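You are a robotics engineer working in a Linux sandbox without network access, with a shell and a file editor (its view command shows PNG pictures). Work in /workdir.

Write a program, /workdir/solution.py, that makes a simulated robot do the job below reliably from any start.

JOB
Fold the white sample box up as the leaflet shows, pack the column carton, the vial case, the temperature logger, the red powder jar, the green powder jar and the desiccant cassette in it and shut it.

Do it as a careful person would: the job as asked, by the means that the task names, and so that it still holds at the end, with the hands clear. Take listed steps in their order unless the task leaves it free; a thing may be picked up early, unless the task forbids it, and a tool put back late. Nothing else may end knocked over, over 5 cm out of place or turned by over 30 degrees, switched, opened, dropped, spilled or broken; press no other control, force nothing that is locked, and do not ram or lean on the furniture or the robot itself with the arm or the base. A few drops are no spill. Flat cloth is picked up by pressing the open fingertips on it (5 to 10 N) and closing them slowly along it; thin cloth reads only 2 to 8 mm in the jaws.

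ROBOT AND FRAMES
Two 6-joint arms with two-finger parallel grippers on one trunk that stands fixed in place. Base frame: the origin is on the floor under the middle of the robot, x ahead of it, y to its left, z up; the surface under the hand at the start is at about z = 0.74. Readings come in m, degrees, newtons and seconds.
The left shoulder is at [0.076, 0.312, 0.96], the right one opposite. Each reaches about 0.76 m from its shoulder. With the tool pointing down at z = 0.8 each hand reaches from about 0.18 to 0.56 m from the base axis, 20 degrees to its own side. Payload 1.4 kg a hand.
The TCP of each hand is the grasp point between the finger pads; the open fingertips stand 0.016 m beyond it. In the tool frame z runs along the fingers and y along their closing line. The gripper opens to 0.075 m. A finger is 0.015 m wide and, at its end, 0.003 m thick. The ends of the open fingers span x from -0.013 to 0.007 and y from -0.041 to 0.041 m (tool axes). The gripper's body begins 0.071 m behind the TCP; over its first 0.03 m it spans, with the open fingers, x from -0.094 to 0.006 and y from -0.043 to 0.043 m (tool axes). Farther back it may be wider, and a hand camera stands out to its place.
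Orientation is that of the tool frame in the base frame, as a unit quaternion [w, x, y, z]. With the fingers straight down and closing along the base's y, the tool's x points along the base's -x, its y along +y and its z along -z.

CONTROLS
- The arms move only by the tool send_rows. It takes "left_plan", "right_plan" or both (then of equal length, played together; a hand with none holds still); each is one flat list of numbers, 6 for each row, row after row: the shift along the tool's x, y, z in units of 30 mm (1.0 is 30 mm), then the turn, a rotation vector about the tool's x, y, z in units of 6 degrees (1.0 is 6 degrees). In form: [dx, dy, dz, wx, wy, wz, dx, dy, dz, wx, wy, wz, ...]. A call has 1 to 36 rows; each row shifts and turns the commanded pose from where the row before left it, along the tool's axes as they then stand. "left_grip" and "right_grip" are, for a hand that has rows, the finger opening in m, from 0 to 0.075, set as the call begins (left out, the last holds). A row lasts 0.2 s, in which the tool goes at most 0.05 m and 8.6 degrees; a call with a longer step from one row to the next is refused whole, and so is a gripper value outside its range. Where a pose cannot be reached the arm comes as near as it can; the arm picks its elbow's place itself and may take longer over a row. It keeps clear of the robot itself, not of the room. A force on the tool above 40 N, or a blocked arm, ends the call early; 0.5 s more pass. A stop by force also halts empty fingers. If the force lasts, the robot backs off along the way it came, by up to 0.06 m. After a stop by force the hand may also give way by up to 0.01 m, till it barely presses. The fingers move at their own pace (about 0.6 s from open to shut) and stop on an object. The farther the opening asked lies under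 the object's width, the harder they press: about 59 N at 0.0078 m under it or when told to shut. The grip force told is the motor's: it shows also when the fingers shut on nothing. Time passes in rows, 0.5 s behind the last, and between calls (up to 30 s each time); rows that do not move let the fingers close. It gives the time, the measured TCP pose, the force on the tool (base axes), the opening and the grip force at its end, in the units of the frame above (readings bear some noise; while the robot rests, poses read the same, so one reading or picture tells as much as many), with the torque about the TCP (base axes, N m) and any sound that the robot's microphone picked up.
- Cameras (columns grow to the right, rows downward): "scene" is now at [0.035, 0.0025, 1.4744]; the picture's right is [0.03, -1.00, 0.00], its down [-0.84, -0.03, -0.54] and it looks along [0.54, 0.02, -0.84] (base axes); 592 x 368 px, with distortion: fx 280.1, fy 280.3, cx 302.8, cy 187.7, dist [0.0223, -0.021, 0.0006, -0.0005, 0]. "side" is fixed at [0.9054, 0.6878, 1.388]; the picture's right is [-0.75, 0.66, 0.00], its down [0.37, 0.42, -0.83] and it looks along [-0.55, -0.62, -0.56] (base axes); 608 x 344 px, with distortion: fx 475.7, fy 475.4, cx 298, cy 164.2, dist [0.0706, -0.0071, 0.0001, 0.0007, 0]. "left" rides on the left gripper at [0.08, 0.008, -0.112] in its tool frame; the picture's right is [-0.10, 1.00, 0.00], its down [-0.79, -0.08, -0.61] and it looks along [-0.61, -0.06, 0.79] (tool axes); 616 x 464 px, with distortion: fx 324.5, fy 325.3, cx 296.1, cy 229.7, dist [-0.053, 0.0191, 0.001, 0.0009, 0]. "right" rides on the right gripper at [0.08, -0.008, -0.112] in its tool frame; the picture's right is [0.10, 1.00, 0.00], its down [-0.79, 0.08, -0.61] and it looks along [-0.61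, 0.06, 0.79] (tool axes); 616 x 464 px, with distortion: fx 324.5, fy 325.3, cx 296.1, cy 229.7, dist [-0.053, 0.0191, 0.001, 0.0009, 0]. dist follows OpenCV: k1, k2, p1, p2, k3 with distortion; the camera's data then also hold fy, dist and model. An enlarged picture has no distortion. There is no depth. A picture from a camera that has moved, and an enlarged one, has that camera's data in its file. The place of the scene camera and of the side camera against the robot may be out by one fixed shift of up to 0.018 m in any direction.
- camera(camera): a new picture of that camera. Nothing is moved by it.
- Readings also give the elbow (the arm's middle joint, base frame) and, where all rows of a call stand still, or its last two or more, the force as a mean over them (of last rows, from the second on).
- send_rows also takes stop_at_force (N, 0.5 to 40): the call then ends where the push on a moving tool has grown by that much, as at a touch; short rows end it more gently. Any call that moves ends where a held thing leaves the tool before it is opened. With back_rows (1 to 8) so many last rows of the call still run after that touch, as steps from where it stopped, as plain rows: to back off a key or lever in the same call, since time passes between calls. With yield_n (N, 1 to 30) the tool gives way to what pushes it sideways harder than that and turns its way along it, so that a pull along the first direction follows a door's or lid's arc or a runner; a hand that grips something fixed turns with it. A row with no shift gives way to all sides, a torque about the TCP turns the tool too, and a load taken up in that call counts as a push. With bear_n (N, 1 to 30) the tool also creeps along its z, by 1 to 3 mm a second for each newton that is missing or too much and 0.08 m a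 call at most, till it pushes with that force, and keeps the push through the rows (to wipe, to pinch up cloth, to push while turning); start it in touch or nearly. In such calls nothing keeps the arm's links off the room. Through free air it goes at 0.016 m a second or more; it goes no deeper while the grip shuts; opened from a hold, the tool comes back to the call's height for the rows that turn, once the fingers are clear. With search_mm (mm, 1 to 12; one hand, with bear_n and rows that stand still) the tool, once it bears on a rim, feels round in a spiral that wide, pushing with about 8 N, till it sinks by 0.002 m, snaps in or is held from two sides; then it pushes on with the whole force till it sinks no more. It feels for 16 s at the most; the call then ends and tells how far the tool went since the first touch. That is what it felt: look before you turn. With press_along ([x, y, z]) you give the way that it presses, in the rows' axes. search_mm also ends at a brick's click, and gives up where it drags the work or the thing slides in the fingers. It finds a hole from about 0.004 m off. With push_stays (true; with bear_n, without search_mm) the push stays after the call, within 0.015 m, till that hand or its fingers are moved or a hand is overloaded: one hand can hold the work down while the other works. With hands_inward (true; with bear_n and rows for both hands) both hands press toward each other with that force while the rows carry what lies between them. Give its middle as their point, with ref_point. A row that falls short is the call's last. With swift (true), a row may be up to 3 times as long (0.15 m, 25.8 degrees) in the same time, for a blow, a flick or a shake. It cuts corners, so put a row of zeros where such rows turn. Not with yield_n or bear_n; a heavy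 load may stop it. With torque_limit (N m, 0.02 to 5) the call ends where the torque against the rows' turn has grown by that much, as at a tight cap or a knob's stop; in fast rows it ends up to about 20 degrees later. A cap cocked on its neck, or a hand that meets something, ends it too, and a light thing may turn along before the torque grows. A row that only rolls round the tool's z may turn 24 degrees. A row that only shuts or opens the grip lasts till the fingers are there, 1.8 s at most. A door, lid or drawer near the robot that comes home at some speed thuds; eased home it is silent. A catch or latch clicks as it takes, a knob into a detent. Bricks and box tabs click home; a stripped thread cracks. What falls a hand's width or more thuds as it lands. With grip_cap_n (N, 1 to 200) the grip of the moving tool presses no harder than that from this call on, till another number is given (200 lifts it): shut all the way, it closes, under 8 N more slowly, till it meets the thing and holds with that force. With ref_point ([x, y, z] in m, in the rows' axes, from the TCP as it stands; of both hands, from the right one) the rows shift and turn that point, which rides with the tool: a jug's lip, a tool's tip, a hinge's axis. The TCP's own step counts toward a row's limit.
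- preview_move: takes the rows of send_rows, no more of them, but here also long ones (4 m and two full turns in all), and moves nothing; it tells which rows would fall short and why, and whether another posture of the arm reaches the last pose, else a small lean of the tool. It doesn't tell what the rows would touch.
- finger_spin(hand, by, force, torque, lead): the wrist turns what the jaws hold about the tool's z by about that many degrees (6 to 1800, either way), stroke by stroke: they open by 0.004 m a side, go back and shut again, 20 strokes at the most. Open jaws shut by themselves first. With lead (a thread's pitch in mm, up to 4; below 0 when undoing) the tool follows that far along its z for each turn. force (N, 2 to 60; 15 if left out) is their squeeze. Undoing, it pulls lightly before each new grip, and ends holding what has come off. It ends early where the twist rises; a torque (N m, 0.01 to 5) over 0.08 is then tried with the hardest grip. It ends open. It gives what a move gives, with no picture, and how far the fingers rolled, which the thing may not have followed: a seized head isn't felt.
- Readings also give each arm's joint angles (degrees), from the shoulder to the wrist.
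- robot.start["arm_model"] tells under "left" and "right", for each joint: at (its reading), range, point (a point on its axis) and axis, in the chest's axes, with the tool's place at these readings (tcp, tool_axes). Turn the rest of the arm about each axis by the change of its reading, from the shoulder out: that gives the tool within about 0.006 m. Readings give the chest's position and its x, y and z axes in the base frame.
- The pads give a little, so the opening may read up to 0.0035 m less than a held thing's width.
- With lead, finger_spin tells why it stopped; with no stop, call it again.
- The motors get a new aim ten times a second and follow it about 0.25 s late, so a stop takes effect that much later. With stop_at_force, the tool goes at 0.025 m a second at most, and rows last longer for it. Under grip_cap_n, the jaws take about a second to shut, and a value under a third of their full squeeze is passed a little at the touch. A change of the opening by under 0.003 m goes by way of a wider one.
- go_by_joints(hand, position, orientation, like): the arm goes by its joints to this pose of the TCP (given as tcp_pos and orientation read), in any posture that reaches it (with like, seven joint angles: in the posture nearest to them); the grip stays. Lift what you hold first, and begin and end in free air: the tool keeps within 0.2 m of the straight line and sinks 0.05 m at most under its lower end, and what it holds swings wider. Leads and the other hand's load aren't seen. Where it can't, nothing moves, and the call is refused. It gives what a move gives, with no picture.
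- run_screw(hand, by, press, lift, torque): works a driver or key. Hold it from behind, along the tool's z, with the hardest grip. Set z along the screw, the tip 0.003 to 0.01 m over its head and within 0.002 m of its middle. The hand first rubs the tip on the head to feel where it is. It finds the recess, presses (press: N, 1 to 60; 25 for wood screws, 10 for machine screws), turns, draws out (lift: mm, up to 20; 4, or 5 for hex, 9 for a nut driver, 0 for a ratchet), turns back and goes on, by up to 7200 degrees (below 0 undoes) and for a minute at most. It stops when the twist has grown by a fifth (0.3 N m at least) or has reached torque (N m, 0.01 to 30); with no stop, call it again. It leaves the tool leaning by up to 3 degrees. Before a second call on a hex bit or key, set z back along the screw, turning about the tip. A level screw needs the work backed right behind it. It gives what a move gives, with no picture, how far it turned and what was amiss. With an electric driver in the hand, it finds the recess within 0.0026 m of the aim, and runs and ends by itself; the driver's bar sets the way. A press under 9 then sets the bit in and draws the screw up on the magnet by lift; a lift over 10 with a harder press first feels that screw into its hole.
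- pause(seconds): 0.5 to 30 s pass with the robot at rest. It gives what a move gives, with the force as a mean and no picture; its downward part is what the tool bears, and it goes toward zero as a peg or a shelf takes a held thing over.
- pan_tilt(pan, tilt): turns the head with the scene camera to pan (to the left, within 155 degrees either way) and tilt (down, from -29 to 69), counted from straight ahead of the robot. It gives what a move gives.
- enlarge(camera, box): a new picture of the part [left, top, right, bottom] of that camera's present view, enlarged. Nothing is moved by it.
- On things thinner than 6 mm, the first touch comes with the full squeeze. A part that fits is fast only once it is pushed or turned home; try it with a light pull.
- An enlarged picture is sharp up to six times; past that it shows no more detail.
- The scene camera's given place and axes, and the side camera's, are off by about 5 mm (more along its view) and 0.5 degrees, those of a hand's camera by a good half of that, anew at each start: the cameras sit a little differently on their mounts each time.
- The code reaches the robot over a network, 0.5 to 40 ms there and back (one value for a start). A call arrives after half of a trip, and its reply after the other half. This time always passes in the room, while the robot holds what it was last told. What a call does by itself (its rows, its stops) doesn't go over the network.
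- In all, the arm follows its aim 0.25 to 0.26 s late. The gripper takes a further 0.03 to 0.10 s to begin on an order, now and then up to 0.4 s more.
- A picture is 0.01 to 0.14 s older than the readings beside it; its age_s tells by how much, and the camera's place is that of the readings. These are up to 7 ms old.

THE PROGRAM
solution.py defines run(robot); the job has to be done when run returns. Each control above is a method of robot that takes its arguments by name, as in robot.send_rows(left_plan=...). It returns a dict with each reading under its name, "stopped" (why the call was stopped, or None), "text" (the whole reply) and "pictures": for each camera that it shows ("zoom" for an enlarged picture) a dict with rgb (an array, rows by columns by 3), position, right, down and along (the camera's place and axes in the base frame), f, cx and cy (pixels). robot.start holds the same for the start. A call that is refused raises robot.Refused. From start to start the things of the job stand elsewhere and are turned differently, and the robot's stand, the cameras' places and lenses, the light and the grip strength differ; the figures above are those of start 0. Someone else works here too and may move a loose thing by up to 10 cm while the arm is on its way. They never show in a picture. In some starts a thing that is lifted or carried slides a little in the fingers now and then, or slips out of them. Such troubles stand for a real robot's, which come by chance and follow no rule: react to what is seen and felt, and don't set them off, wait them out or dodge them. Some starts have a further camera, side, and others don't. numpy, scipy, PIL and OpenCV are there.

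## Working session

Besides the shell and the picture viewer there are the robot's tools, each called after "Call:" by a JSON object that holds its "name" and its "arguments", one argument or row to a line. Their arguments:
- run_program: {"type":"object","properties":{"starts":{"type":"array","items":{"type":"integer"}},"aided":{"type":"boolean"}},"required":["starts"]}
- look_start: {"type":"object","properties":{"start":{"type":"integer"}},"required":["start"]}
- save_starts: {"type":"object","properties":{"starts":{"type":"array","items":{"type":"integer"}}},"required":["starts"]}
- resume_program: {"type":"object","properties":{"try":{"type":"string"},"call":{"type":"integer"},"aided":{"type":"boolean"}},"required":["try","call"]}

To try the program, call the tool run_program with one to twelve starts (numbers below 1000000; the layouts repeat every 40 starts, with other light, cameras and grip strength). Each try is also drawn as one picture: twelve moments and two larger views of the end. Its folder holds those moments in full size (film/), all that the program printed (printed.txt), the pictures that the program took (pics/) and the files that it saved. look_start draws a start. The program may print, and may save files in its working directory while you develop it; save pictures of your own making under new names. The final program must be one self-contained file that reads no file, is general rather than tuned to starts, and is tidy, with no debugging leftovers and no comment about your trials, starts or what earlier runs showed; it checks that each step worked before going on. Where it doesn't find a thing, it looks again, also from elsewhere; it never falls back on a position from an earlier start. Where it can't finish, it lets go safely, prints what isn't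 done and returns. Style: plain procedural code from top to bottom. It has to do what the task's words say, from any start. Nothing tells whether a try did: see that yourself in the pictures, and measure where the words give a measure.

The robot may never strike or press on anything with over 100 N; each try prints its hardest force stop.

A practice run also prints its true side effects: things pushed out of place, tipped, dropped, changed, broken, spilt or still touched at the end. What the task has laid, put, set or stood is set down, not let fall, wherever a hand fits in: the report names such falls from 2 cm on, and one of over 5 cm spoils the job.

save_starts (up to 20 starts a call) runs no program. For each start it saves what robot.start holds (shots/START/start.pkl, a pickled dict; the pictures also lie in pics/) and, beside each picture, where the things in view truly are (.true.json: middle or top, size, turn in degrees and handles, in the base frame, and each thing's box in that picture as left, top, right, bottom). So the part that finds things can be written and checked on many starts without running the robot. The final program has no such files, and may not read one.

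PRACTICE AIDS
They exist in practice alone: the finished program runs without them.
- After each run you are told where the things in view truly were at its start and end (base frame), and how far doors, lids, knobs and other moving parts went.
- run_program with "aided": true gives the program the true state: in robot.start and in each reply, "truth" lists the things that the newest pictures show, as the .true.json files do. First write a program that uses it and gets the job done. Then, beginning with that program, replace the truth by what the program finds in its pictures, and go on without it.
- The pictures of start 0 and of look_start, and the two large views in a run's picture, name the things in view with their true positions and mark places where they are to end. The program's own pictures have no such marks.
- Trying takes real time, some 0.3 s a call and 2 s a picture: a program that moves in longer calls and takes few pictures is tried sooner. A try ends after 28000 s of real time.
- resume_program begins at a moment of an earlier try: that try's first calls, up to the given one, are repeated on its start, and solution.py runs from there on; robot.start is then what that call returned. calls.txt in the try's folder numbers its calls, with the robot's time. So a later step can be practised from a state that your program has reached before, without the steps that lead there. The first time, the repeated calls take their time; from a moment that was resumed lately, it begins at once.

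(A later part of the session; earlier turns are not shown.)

Call:
{"name": "run_program", "arguments": {
  "starts": [118,76,61,66,52,53],
  "aided": false
}}

```text
start 118: the program ran to its end; ended at 88 s after 50 calls; force stops 0; side effects: none; picture: runs/096_start118/film.png
truly, at the start (base frame, m): white sample box middle [0.336, -0.236, 0.741], turned 165.0 degrees; column carton middle [0.424, 0.102, 0.754], turned -92.0 degrees; white sample box inside top [0.336, -0.237, 0.743], turned 165.0 degrees; vial case middle [0.358, 0.149, 0.754], turned -101.0 degrees; temperature logger middle [0.35, 0.055, 0.752], turned -15.0 degrees; red powder jar middle [0.287, 0.163, 0.754], turned -95.0 degrees; green powder jar middle [0.278, 0.063, 0.754], turned -95.0 degrees; desiccant cassette middle [0.225, 0.118, 0.753], turned -100.0 degrees; white sample box front wall middle [0.365, -0.129, 0.741], turned to -0.0 degrees (shut 90.0, open 0.0); white sample box wall top middle [0.372, -0.102, 0.741], turned to -0.0 degrees (shut 90.0, open 0.0); steel sample tray middle [0.324, 0.11, 0.746], turned -95.0 degrees; white sample box right front ear middle [0.244, -0.095, 0.741], turned to -0.0 degrees (shut 90.0, open 0.0); white sample box inner wall middle [0.379, -0.076, 0.741], turned to -0.0 degrees (shut 90.0, open 0.0); white sample box right side middle [0.215, -0.203, 0.741], turned to 0.0 degrees (shut 90.0, open 0.0); white sample box left front ear middle [0.486, -0.16, 0.741], turned to -0.0 degrees (shut 90.0, open 0.0); white spill cloth middle [0.539, 0.308, 0.758], its own corners [[0.612, 0.327, 0.743], [0.494, 0.267, 0.743], [0.415, 0.373, 0.743], [0.655, 0.371, 0.743]], 45% lying open
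truly, at the end (base frame, m): white sample box middle [0.347, -0.223, 0.741], turned 165.0 degrees; column carton middle [0.424, 0.102, 0.754], turned -92.0 degrees; white sample box inside top [0.347, -0.225, 0.743], turned 165.0 degrees; vial case middle [0.358, 0.149, 0.754], turned -101.0 degrees; temperature logger middle [0.35, 0.055, 0.752], turned -15.0 degrees; red powder jar middle [0.287, 0.163, 0.754], turned -95.0 degrees; green powder jar middle [0.278, 0.063, 0.754], turned -95.0 degrees; desiccant cassette middle [0.225, 0.118, 0.753], turned -100.0 degrees; white sample box lid middle [0.292, -0.432, 0.742], turned to -0.0 degrees (shut 90.0, open 0.0); white sample box back wall middle [0.319, -0.33, 0.742], turned to 0.0 degrees (shut 90.0, open 0.0); white sample box right lid wing middle [0.179, -0.406, 0.742], turned to 0.0 degrees (shut 90.0, open 0.0); white sample box left lid wing middle [0.403, -0.465, 0.742], turned to 0.0 degrees (shut 90.0, open 0.0); white sample box lid flap middle [0.266, -0.53, 0.741], turned to 0.0 degrees (shut 90.0, open 0.0); white sample box right back ear middle [0.198, -0.298, 0.742], turned to 0.1 degrees (shut 90.0, open 0.0); white sample box left back ear middle [0.44, -0.362, 0.742], turned to 0.1 degrees (shut 90.0, open 0.0); folded teal scrub top middle [0.369, 0.586, 0.769], turned -89.0 degrees
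truly, parts that move: white sample box front wall turns from 90 (shut) to 0 (open) degrees: -0 at the start, -0 to -0 on the way, 0 at the end; white sample box wall top turns from 90 (shut) to 0 (open) degrees: -0 at the start, -0 to -0 on the way, -0 at the end; white sample box right front ear turns from 90 (shut) to 0 (open) degrees: -0 at the start, -0 to -0 on the way, 0 at the end; white sample box inner wall turns from 90 (shut) to 0 (open) degrees: -0 at the start, -0 to -0 on the way, -0 at the end; white sample box right side turns from 90 (shut) to 0 (open) degrees: 0 at the start, 0 to 0 on the way, 0 at the end; white sample box left front ear turns from 90 (shut) to 0 (open) degrees: -0 at the start, -0 to -0 on the way, 0 at the end; white sample box lid turns from 90 (shut) to 0 (open) degrees: 0 at the start, 0 to 0 on the way, -0 at the end; white sample box back wall turns from 90 (shut) to 0 (open) degrees: -0 at the start, -0 to -0 on the way, 0 at the end
Stopped: the box was lost from view. Not done: the side walls, the ears, the front wall, the lid's wings and flap, the back wall, packing, shutting the lid.

start 76: the program ran to its end; ended at 1266 s after 629 calls; force stops 1, the hardest at 40 N; side effects: none; picture: runs/096_start76/film.png
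truly, at the start (base frame, m): white sample box middle [0.352, -0.228, 0.741], turned -159.0 degrees; column carton middle [0.434, 0.11, 0.754], turned -91.0 degrees; white sample box inside top [0.353, -0.23, 0.743], turned -159.0 degrees; vial case middle [0.367, 0.157, 0.754], turned -100.0 degrees; temperature logger middle [0.36, 0.063, 0.752], turned -14.0 degrees; red powder jar middle [0.296, 0.17, 0.754], turned -94.0 degrees; green powder jar middle [0.288, 0.07, 0.754], turned -94.0 degrees; desiccant cassette middle [0.234, 0.124, 0.753], turned -99.0 degrees; white sample box front wall middle [0.313, -0.125, 0.741], turned to -0.0 degrees (shut 90.0, open 0.0); steel sample tray middle [0.334, 0.117, 0.746], turned -94.0 degrees; white sample box wall top middle [0.303, -0.099, 0.741], turned to -0.0 degrees (shut 90.0, open 0.0); white sample box inner wall middle [0.293, -0.074, 0.741], turned to -0.0 degrees (shut 90.0, open 0.0); white sample box right front ear middle [0.195, -0.168, 0.741], turned to -0.0 degrees (shut 90.0, open 0.0); white sample box left front ear middle [0.429, -0.078, 0.741], turned to -0.0 degrees (shut 90.0, open 0.0); white sample box right side middle [0.235, -0.273, 0.741], turned to 0.0 degrees (shut 90.0, open 0.0); white sample box left side middle [0.47, -0.183, 0.741], turned to 0.0 degrees (shut 90.0, open 0.0)
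truly, at the end (base frame, m): white sample box middle [0.389, -0.152, 0.741], turned 172.0 degrees; column carton middle [0.46, -0.17, 0.753], turned -98.0 degrees; white sample box inside top [0.389, -0.153, 0.743], turned 172.0 degrees; vial case middle [0.403, -0.196, 0.753], turned -98.0 degrees; temperature logger middle [0.427, -0.119, 0.751], turned -102.0 degrees; red powder jar middle [0.341, -0.196, 0.753], turned -104.0 degrees; green powder jar middle [0.332, -0.147, 0.753], turned -104.0 degrees; desiccant cassette middle [0.387, -0.117, 0.752], turned -98.0 degrees; white sample box right back ear middle [0.303, -0.223, 0.766], turned to 89.6 degrees (shut 90.0, open 0.0); white sample box back wall middle [0.377, -0.238, 0.766], turned to 87.5 degrees (shut 90.0, open 0.0); folded teal scrub top middle [0.369, 0.586, 0.769], turned -89.0 degrees; white sample box left back ear middle [0.451, -0.245, 0.766], turned to 89.6 degrees (shut 90.0, open 0.0); folded teal scrub top middle [0.386, 0.591, 0.749], turned -91.0 degrees; white sample box lid middle [0.388, -0.159, 0.786], turned to 94.7 degrees (shut 90.0, open 0.0); white sample box right lid wing middle [0.294, -0.142, 0.768], turned to 92.9 degrees (shut 90.0, open 0.0); white sample box right side middle [0.289, -0.137, 0.766], turned to 89.6 degrees (shut 90.0, open 0.0)
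truly, parts that move: white sample box front wall turns from 90 (shut) to 0 (open) degrees: -0 at the start, -0.2 to 90.8 on the way, 89.4 at the end; white sample box wall top turns from 90 (shut) to 0 (open) degrees: -0 at the start, -0.1 to 87.4 on the way, 86 at the end; white sample box inner wall turns from 90 (shut) to 0 (open) degrees: -0 at the start, -0.4 to 126.2 on the way, 93.1 at the end; white sample box right front ear turns from 90 (shut) to 0 (open) degrees: -0 at the start, -20.6 to 146.2 on the way, 89.6 at the end; white sample box left front ear turns from 90 (shut) to 0 (open) degrees: -0 at the start, -20 to 146.7 on the way, 89.6 at the end; white sample box right side turns from 90 (shut) to 0 (open) degrees: 0 at the start, 0 to 143.6 on the way, 89.6 at the end; white sample box left side turns from 90 (shut) to 0 (open) degrees: 0 at the start, 0 to 143 on the way, 89 at the end; white sample box right back ear turns from 90 (shut) to 0 (open) degrees: 0 at the start, -20.6 to 148 on the way, 89.6 at the end
The box is folded, packed and shut.

start 61: the program ran to its end; ended at 1331 s after 655 calls; force stops 3, the hardest at 40 N; side effects: none; picture: runs/096_start61/film.png
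truly, at the start (base frame, m): white sample box middle [0.348, -0.229, 0.741], turned 177.0 degrees; column carton middle [0.423, 0.103, 0.754], turned -94.0 degrees; white sample box inside top [0.348, -0.23, 0.743], turned 177.0 degrees; vial case middle [0.358, 0.153, 0.754], turned -103.0 degrees; temperature logger middle [0.347, 0.059, 0.752], turned -17.0 degrees; red powder jar middle [0.288, 0.169, 0.754], turned -97.0 degrees; green powder jar middle [0.276, 0.07, 0.754], turned -97.0 degrees; desiccant cassette middle [0.224, 0.126, 0.753], turned -102.0 degrees; steel sample tray middle [0.324, 0.115, 0.746], turned -97.0 degrees; white sample box front wall middle [0.354, -0.118, 0.741], turned to -0.0 degrees (shut 90.0, open 0.0); white sample box wall top middle [0.356, -0.091, 0.741], turned to -0.0 degrees (shut 90.0, open 0.0); white sample box right front ear middle [0.229, -0.109, 0.741], turned to -0.0 degrees (shut 90.0, open 0.0); white sample box inner wall middle [0.357, -0.064, 0.741], turned to -0.0 degrees (shut 90.0, open 0.0); white sample box right side middle [0.222, -0.221, 0.741], turned to 0.0 degrees (shut 90.0, open 0.0); white spill cloth middle [0.539, 0.308, 0.758], its own corners [[0.612, 0.327, 0.743], [0.494, 0.267, 0.743], [0.415, 0.373, 0.743], [0.655, 0.371, 0.743]], 45% lying open; white sample box left front ear middle [0.48, -0.124, 0.741], turned to -0.0 degrees (shut 90.0, open 0.0)
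truly, at the end (base frame, m): white sample box middle [0.388, -0.152, 0.741], turned 171.0 degrees; column carton middle [0.457, -0.171, 0.753], turned -99.0 degrees; white sample box inside top [0.388, -0.154, 0.743], turned 171.0 degrees; vial case middle [0.402, -0.198, 0.753], turned -100.0 degrees; temperature logger middle [0.417, -0.121, 0.751], turned -98.0 degrees; red powder jar middle [0.339, -0.2, 0.753], turned -106.0 degrees; green powder jar middle [0.329, -0.149, 0.753], turned -106.0 degrees; desiccant cassette middle [0.376, -0.114, 0.752], turned -96.0 degrees; white sample box right back ear middle [0.302, -0.224, 0.766], turned to 89.4 degrees (shut 90.0, open 0.0); white sample box back wall middle [0.375, -0.239, 0.766], turned to 87.7 degrees (shut 90.0, open 0.0); folded teal scrub top middle [0.369, 0.586, 0.769], turned -89.0 degrees; white sample box left back ear middle [0.45, -0.246, 0.766], turned to 89.7 degrees (shut 90.0, open 0.0); folded teal scrub top middle [0.386, 0.591, 0.749], turned -91.0 degrees; white sample box lid middle [0.387, -0.159, 0.786], turned to 94.5 degrees (shut 90.0, open 0.0); white sample box right lid wing middle [0.293, -0.142, 0.768], turned to 94.6 degrees (shut 90.0, open 0.0); white sample box right side middle [0.288, -0.137, 0.766], turned to 89.6 degrees (shut 90.0, open 0.0)
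truly, parts that move: white sample box front wall turns from 90 (shut) to 0 (open) degrees: -0 at the start, -0.2 to 90.8 on the way, 89.4 at the end; white sample box wall top turns from 90 (shut) to 0 (open) degrees: -0 at the start, -0.1 to 89.9 on the way, 87.9 at the end; white sample box right front ear turns from 90 (shut) to 0 (open) degrees: -0 at the start, -24 to 145.3 on the way, 89.6 at the end; white sample box inner wall turns from 90 (shut) to 0 (open) degrees: -0 at the start, -0.2 to 122.9 on the way, 91.3 at the end; white sample box right side turns from 90 (shut) to 0 (open) degrees: 0 at the start, 0 to 144.8 on the way, 89.6 at the end; white sample box left front ear turns from 90 (shut) to 0 (open) degrees: -0 at the start, -23.4 to 137.4 on the way, 89.6 at the end; white sample box lid turns from 90 (shut) to 0 (open) degrees: 0 at the start, -0.8 to 94.5 on the way, 94.5 at the end; white sample box back wall turns from 90 (shut) to 0 (open) degrees: -0 at the start, -1.7 to 90.5 on the way, 87.7 at the end
The box is folded, packed and shut.

start 66: the program ran to its end; ended at 1281 s after 606 calls; force stops 0; side effects: none; picture: runs/096_start66/film.png
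truly, at the start (base frame, m): white sample box middle [0.474, -0.273, 0.741], turned -157.0 degrees; column carton middle [0.601, 0.095, 0.754], turned -88.0 degrees; white sample box inside top [0.475, -0.274, 0.743], turned -157.0 degrees; vial case middle [0.531, 0.137, 0.754], turned -97.0 degrees; temperature logger middle [0.53, 0.043, 0.752], turned -11.0 degrees; red powder jar middle [0.459, 0.146, 0.754], turned -91.0 degrees; green powder jar middle [0.458, 0.046, 0.754], turned -91.0 degrees; desiccant cassette middle [0.401, 0.097, 0.753], turned -96.0 degrees; white sample box right front ear middle [0.314, -0.22, 0.741], turned to -0.0 degrees (shut 90.0, open 0.0); white sample box inner wall middle [0.408, -0.121, 0.741], turned to -0.0 degrees (shut 90.0, open 0.0); white sample box wall top middle [0.419, -0.146, 0.741], turned to -0.0 degrees (shut 90.0, open 0.0); white sample box front wall middle [0.43, -0.171, 0.741], turned to -0.0 degrees (shut 90.0, open 0.0); white sample box right side middle [0.359, -0.323, 0.741], turned to 0.0 degrees (shut 90.0, open 0.0); folded teal scrub top middle [0.519, 0.586, 0.769], turned -89.0 degrees; folded teal scrub top middle [0.536, 0.591, 0.749], turned -91.0 degrees; white sample box left front ear middle [0.544, -0.119, 0.741], turned to -0.0 degrees (shut 90.0, open 0.0)
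truly, at the end (base frame, m): white sample box middle [0.382, -0.124, 0.741], turned 179.0 degrees; column carton middle [0.452, -0.134, 0.753], turned -92.0 degrees; white sample box inside top [0.382, -0.126, 0.743], turned 179.0 degrees; vial case middle [0.401, -0.168, 0.753], turned -92.0 degrees; temperature logger middle [0.409, -0.089, 0.751], turned -92.0 degrees; red powder jar middle [0.34, -0.176, 0.753], turned -92.0 degrees; green powder jar middle [0.324, -0.126, 0.753], turned -92.0 degrees; desiccant cassette middle [0.366, -0.09, 0.752], turned -91.0 degrees; white sample box right back ear middle [0.306, -0.207, 0.766], turned to 89.4 degrees (shut 90.0, open 0.0); white sample box back wall middle [0.38, -0.212, 0.766], turned to 87.5 degrees (shut 90.0, open 0.0); white sample box left back ear middle [0.455, -0.209, 0.766], turned to 89.4 degrees (shut 90.0, open 0.0); white sample box lid middle [0.382, -0.131, 0.787], turned to 94.4 degrees (shut 90.0, open 0.0); white sample box right lid wing middle [0.286, -0.127, 0.768], turned to 93.6 degrees (shut 90.0, open 0.0); folded teal scrub top middle [0.519, 0.586, 0.769], turned -89.0 degrees; white sample box right side middle [0.28, -0.123, 0.766], turned to 89.7 degrees (shut 90.0, open 0.0)
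truly, parts that move: white sample box right front ear turns from 90 (shut) to 0 (open) degrees: -0 at the start, -22.5 to 146.2 on the way, 89.6 at the end; white sample box inner wall turns from 90 (shut) to 0 (open) degrees: -0 at the start, -0.3 to 132.1 on the way, 91.4 at the end; white sample box wall top turns from 90 (shut) to 0 (open) degrees: -0 at the start, -0.1 to 89.8 on the way, 87.7 at the end; white sample box front wall turns from 90 (shut) to 0 (open) degrees: -0 at the start, -0.2 to 93.7 on the way, 89.4 at the end; white sample box right side turns from 90 (shut) to 0 (open) degrees: 0 at the start, 0 to 144.3 on the way, 89.7 at the end; white sample box left front ear turns from 90 (shut) to 0 (open) degrees: -0 at the start, -26.5 to 139.7 on the way, 89.6 at the end; white sample box right back ear turns from 90 (shut) to 0 (open) degrees: 0 at the start, -22.5 to 147.6 on the way, 89.4 at the end; white sample box right lid wing turns from 90 (shut) to 0 (open) degrees: 0 at the start, 0 to 160.3 on the way, 93.6 at the end
The box is folded, packed and shut.

start 52: the program ran to its end; ended at 1288 s after 629 calls; force stops 1, the hardest at 40 N; side effects: none; picture: runs/096_start52/film.png
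truly, at the start (base frame, m): white sample box middle [0.387, -0.058, 0.741], turned 147.0 degrees; column carton middle [0.481, 0.268, 0.754], turned -84.0 degrees; white sample box inside top [0.386, -0.06, 0.743], turned 147.0 degrees; vial case middle [0.408, 0.306, 0.754], turned -93.0 degrees; temperature logger middle [0.414, 0.212, 0.752], turned -7.0 degrees; red powder jar middle [0.336, 0.31, 0.754], turned -87.0 degrees; green powder jar middle [0.342, 0.21, 0.754], turned -87.0 degrees; desiccant cassette middle [0.281, 0.257, 0.753], turned -92.0 degrees; white sample box right side middle [0.282, 0.01, 0.741], turned to 0.0 degrees (shut 90.0, open 0.0); white sample box right back ear middle [0.222, -0.082, 0.741], turned to 0.0 degrees (shut 90.0, open 0.0); white sample box right front ear middle [0.343, 0.104, 0.741], turned to -0.0 degrees (shut 90.0, open 0.0); steel sample tray middle [0.381, 0.262, 0.746], turned -87.0 degrees; white sample box back wall middle [0.326, -0.151, 0.741], turned to -0.0 degrees (shut 90.0, open 0.0); white sample box front wall middle [0.447, 0.034, 0.741], turned to -0.0 degrees (shut 90.0, open 0.0); white sample box wall top middle [0.462, 0.057, 0.741], turned to -0.0 degrees (shut 90.0, open 0.0); white sample box right lid wing middle [0.17, -0.179, 0.741], turned to 0.0 degrees (shut 90.0, open 0.0)
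truly, at the end (base frame, m): white sample box middle [0.391, -0.101, 0.741], turned 179.0 degrees; column carton middle [0.46, -0.109, 0.753], turned -91.0 degrees; white sample box inside top [0.391, -0.103, 0.743], turned 179.0 degrees; vial case middle [0.407, -0.142, 0.753], turned -92.0 degrees; temperature logger middle [0.422, -0.066, 0.751], turned -99.0 degrees; red powder jar middle [0.346, -0.15, 0.753], turned -88.0 degrees; green powder jar middle [0.332, -0.101, 0.753], turned -88.0 degrees; desiccant cassette middle [0.379, -0.065, 0.752], turned -92.0 degrees; steel sample tray middle [0.38, 0.265, 0.746], turned -87.0 degrees; white sample box right back ear middle [0.314, -0.183, 0.766], turned to 89.4 degrees (shut 90.0, open 0.0); white sample box back wall middle [0.389, -0.189, 0.766], turned to 87.5 degrees (shut 90.0, open 0.0); white sample box left back ear middle [0.464, -0.186, 0.766], turned to 89.5 degrees (shut 90.0, open 0.0); white sample box lid middle [0.391, -0.108, 0.786], turned to 94.7 degrees (shut 90.0, open 0.0); white sample box right lid wing middle [0.295, -0.104, 0.768], turned to 93.6 degrees (shut 90.0, open 0.0); white sample box right side middle [0.289, -0.099, 0.766], turned to 89.6 degrees (shut 90.0, open 0.0); white spill cloth middle [0.589, 0.458, 0.758], its own corners [[0.662, 0.477, 0.743], [0.544, 0.417, 0.743], [0.465, 0.523, 0.743], [0.705, 0.521, 0.743]], 45% lying open
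truly, parts that move: white sample box right side turns from 90 (shut) to 0 (open) degrees: 0 at the start, 0 to 145.7 on the way, 89.6 at the end; white sample box right back ear turns from 90 (shut) to 0 (open) degrees: 0 at the start, -26.6 to 147.5 on the way, 89.4 at the end; white sample box right front ear turns from 90 (shut) to 0 (open) degrees: -0 at the start, -26.6 to 146.8 on the way, 89.6 at the end; white sample box back wall turns from 90 (shut) to 0 (open) degrees: -0 at the start, -1.6 to 90.5 on the way, 87.5 at the end; white sample box front wall turns from 90 (shut) to 0 (open) degrees: -0 at the start, -0.2 to 92.9 on the way, 89.4 at the end; white sample box wall top turns from 90 (shut) to 0 (open) degrees: -0 at the start, -0 to 89.8 on the way, 87.8 at the end; white sample box right lid wing turns from 90 (shut) to 0 (open) degrees: 0 at the start, 0 to 160.6 on the way, 93.6 at the end; white sample box left lid wing turns from 90 (shut) to 0 (open) degrees: 0 at the start, 0 to 156.6 on the way, 91.4 at the end
The box is folded, packed and shut.

start 53: the program ran to its end; ended at 1342 s after 665 calls; force stops 0; side effects: none; picture: runs/096_start53/film.png
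truly, at the start (base frame, m): white sample box middle [0.339, -0.26, 0.741], turned 161.0 degrees; column carton middle [0.426, 0.048, 0.754], turned -92.0 degrees; white sample box inside top [0.339, -0.261, 0.743], turned 161.0 degrees; vial case middle [0.36, 0.096, 0.754], turned -101.0 degrees; temperature logger middle [0.352, 0.003, 0.752], turned -15.0 degrees; red powder jar middle [0.289, 0.111, 0.754], turned -95.0 degrees; green powder jar middle [0.28, 0.011, 0.754], turned -95.0 degrees; desiccant cassette middle [0.227, 0.066, 0.753], turned -100.0 degrees; folded teal scrub top middle [0.368, 0.536, 0.769], turned -89.0 degrees; folded teal scrub top middle [0.385, 0.541, 0.749], turned -91.0 degrees; white sample box right front ear middle [0.257, -0.113, 0.741], turned to -0.0 degrees (shut 90.0, open 0.0); white sample box front wall middle [0.375, -0.155, 0.741], turned to -0.0 degrees (shut 90.0, open 0.0); white sample box right side middle [0.221, -0.219, 0.741], turned to 0.0 degrees (shut 90.0, open 0.0); white sample box wall top middle [0.384, -0.129, 0.741], turned to -0.0 degrees (shut 90.0, open 0.0); white sample box inner wall middle [0.393, -0.104, 0.741], turned to -0.0 degrees (shut 90.0, open 0.0); white sample box right back ear middle [0.185, -0.323, 0.741], turned to 0.0 degrees (shut 90.0, open 0.0)
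truly, at the end (base frame, m): white sample box middle [0.346, -0.18, 0.741], turned 171.0 degrees; column carton middle [0.415, -0.199, 0.753], turned -99.0 degrees; white sample box inside top [0.345, -0.181, 0.743], turned 171.0 degrees; vial case middle [0.358, -0.224, 0.753], turned -99.0 degrees; temperature logger middle [0.385, -0.148, 0.751], turned -102.0 degrees; red powder jar middle [0.297, -0.224, 0.753], turned -104.0 degrees; green powder jar middle [0.288, -0.174, 0.753], turned -104.0 degrees; desiccant cassette middle [0.342, -0.145, 0.752], turned -97.0 degrees; white sample box back wall middle [0.333, -0.266, 0.766], turned to 87.5 degrees (shut 90.0, open 0.0); folded teal scrub top middle [0.368, 0.536, 0.769], turned -89.0 degrees; white sample box right back ear middle [0.259, -0.251, 0.766], turned to 89.4 degrees (shut 90.0, open 0.0); white sample box left back ear middle [0.407, -0.273, 0.766], turned to 89.4 degrees (shut 90.0, open 0.0); white sample box lid middle [0.345, -0.187, 0.787], turned to 94.0 degrees (shut 90.0, open 0.0); folded teal scrub top middle [0.385, 0.541, 0.749], turned -91.0 degrees; white sample box right lid wing middle [0.25, -0.17, 0.769], turned to 93.0 degrees (shut 90.0, open 0.0); white sample box left lid wing middle [0.441, -0.198, 0.769], turned to 91.3 degrees (shut 90.0, open 0.0)
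truly, parts that move: white sample box right front ear turns from 90 (shut) to 0 (open) degrees: -0 at the start, -25.2 to 145.8 on the way, 89.6 at the end; white sample box front wall turns from 90 (shut) to 0 (open) degrees: -0 at the start, -0.2 to 92.7 on the way, 89.4 at the end; white sample box right side turns from 90 (shut) to 0 (open) degrees: 0 at the start, 0 to 145.2 on the way, 89.6 at the end; white sample box wall top turns from 90 (shut) to 0 (open) degrees: -0 at the start, -0.2 to 90.5 on the way, 88.5 at the end; white sample box inner wall turns from 90 (shut) to 0 (open) degrees: -0 at the start, -0.2 to 121.7 on the way, 90.6 at the end; white sample box right back ear turns from 90 (shut) to 0 (open) degrees: 0 at the start, -25.1 to 145.1 on the way, 89.4 at the end; white sample box back wall turns from 90 (shut) to 0 (open) degrees: -0 at the start, -2 to 90.5 on the way, 87.5 at the end; white sample box lid turns from 90 (shut) to 0 (open) degrees: 0 at the start, -0.8 to 94 on the way, 94 at the end
The box is folded, packed and shut.
```

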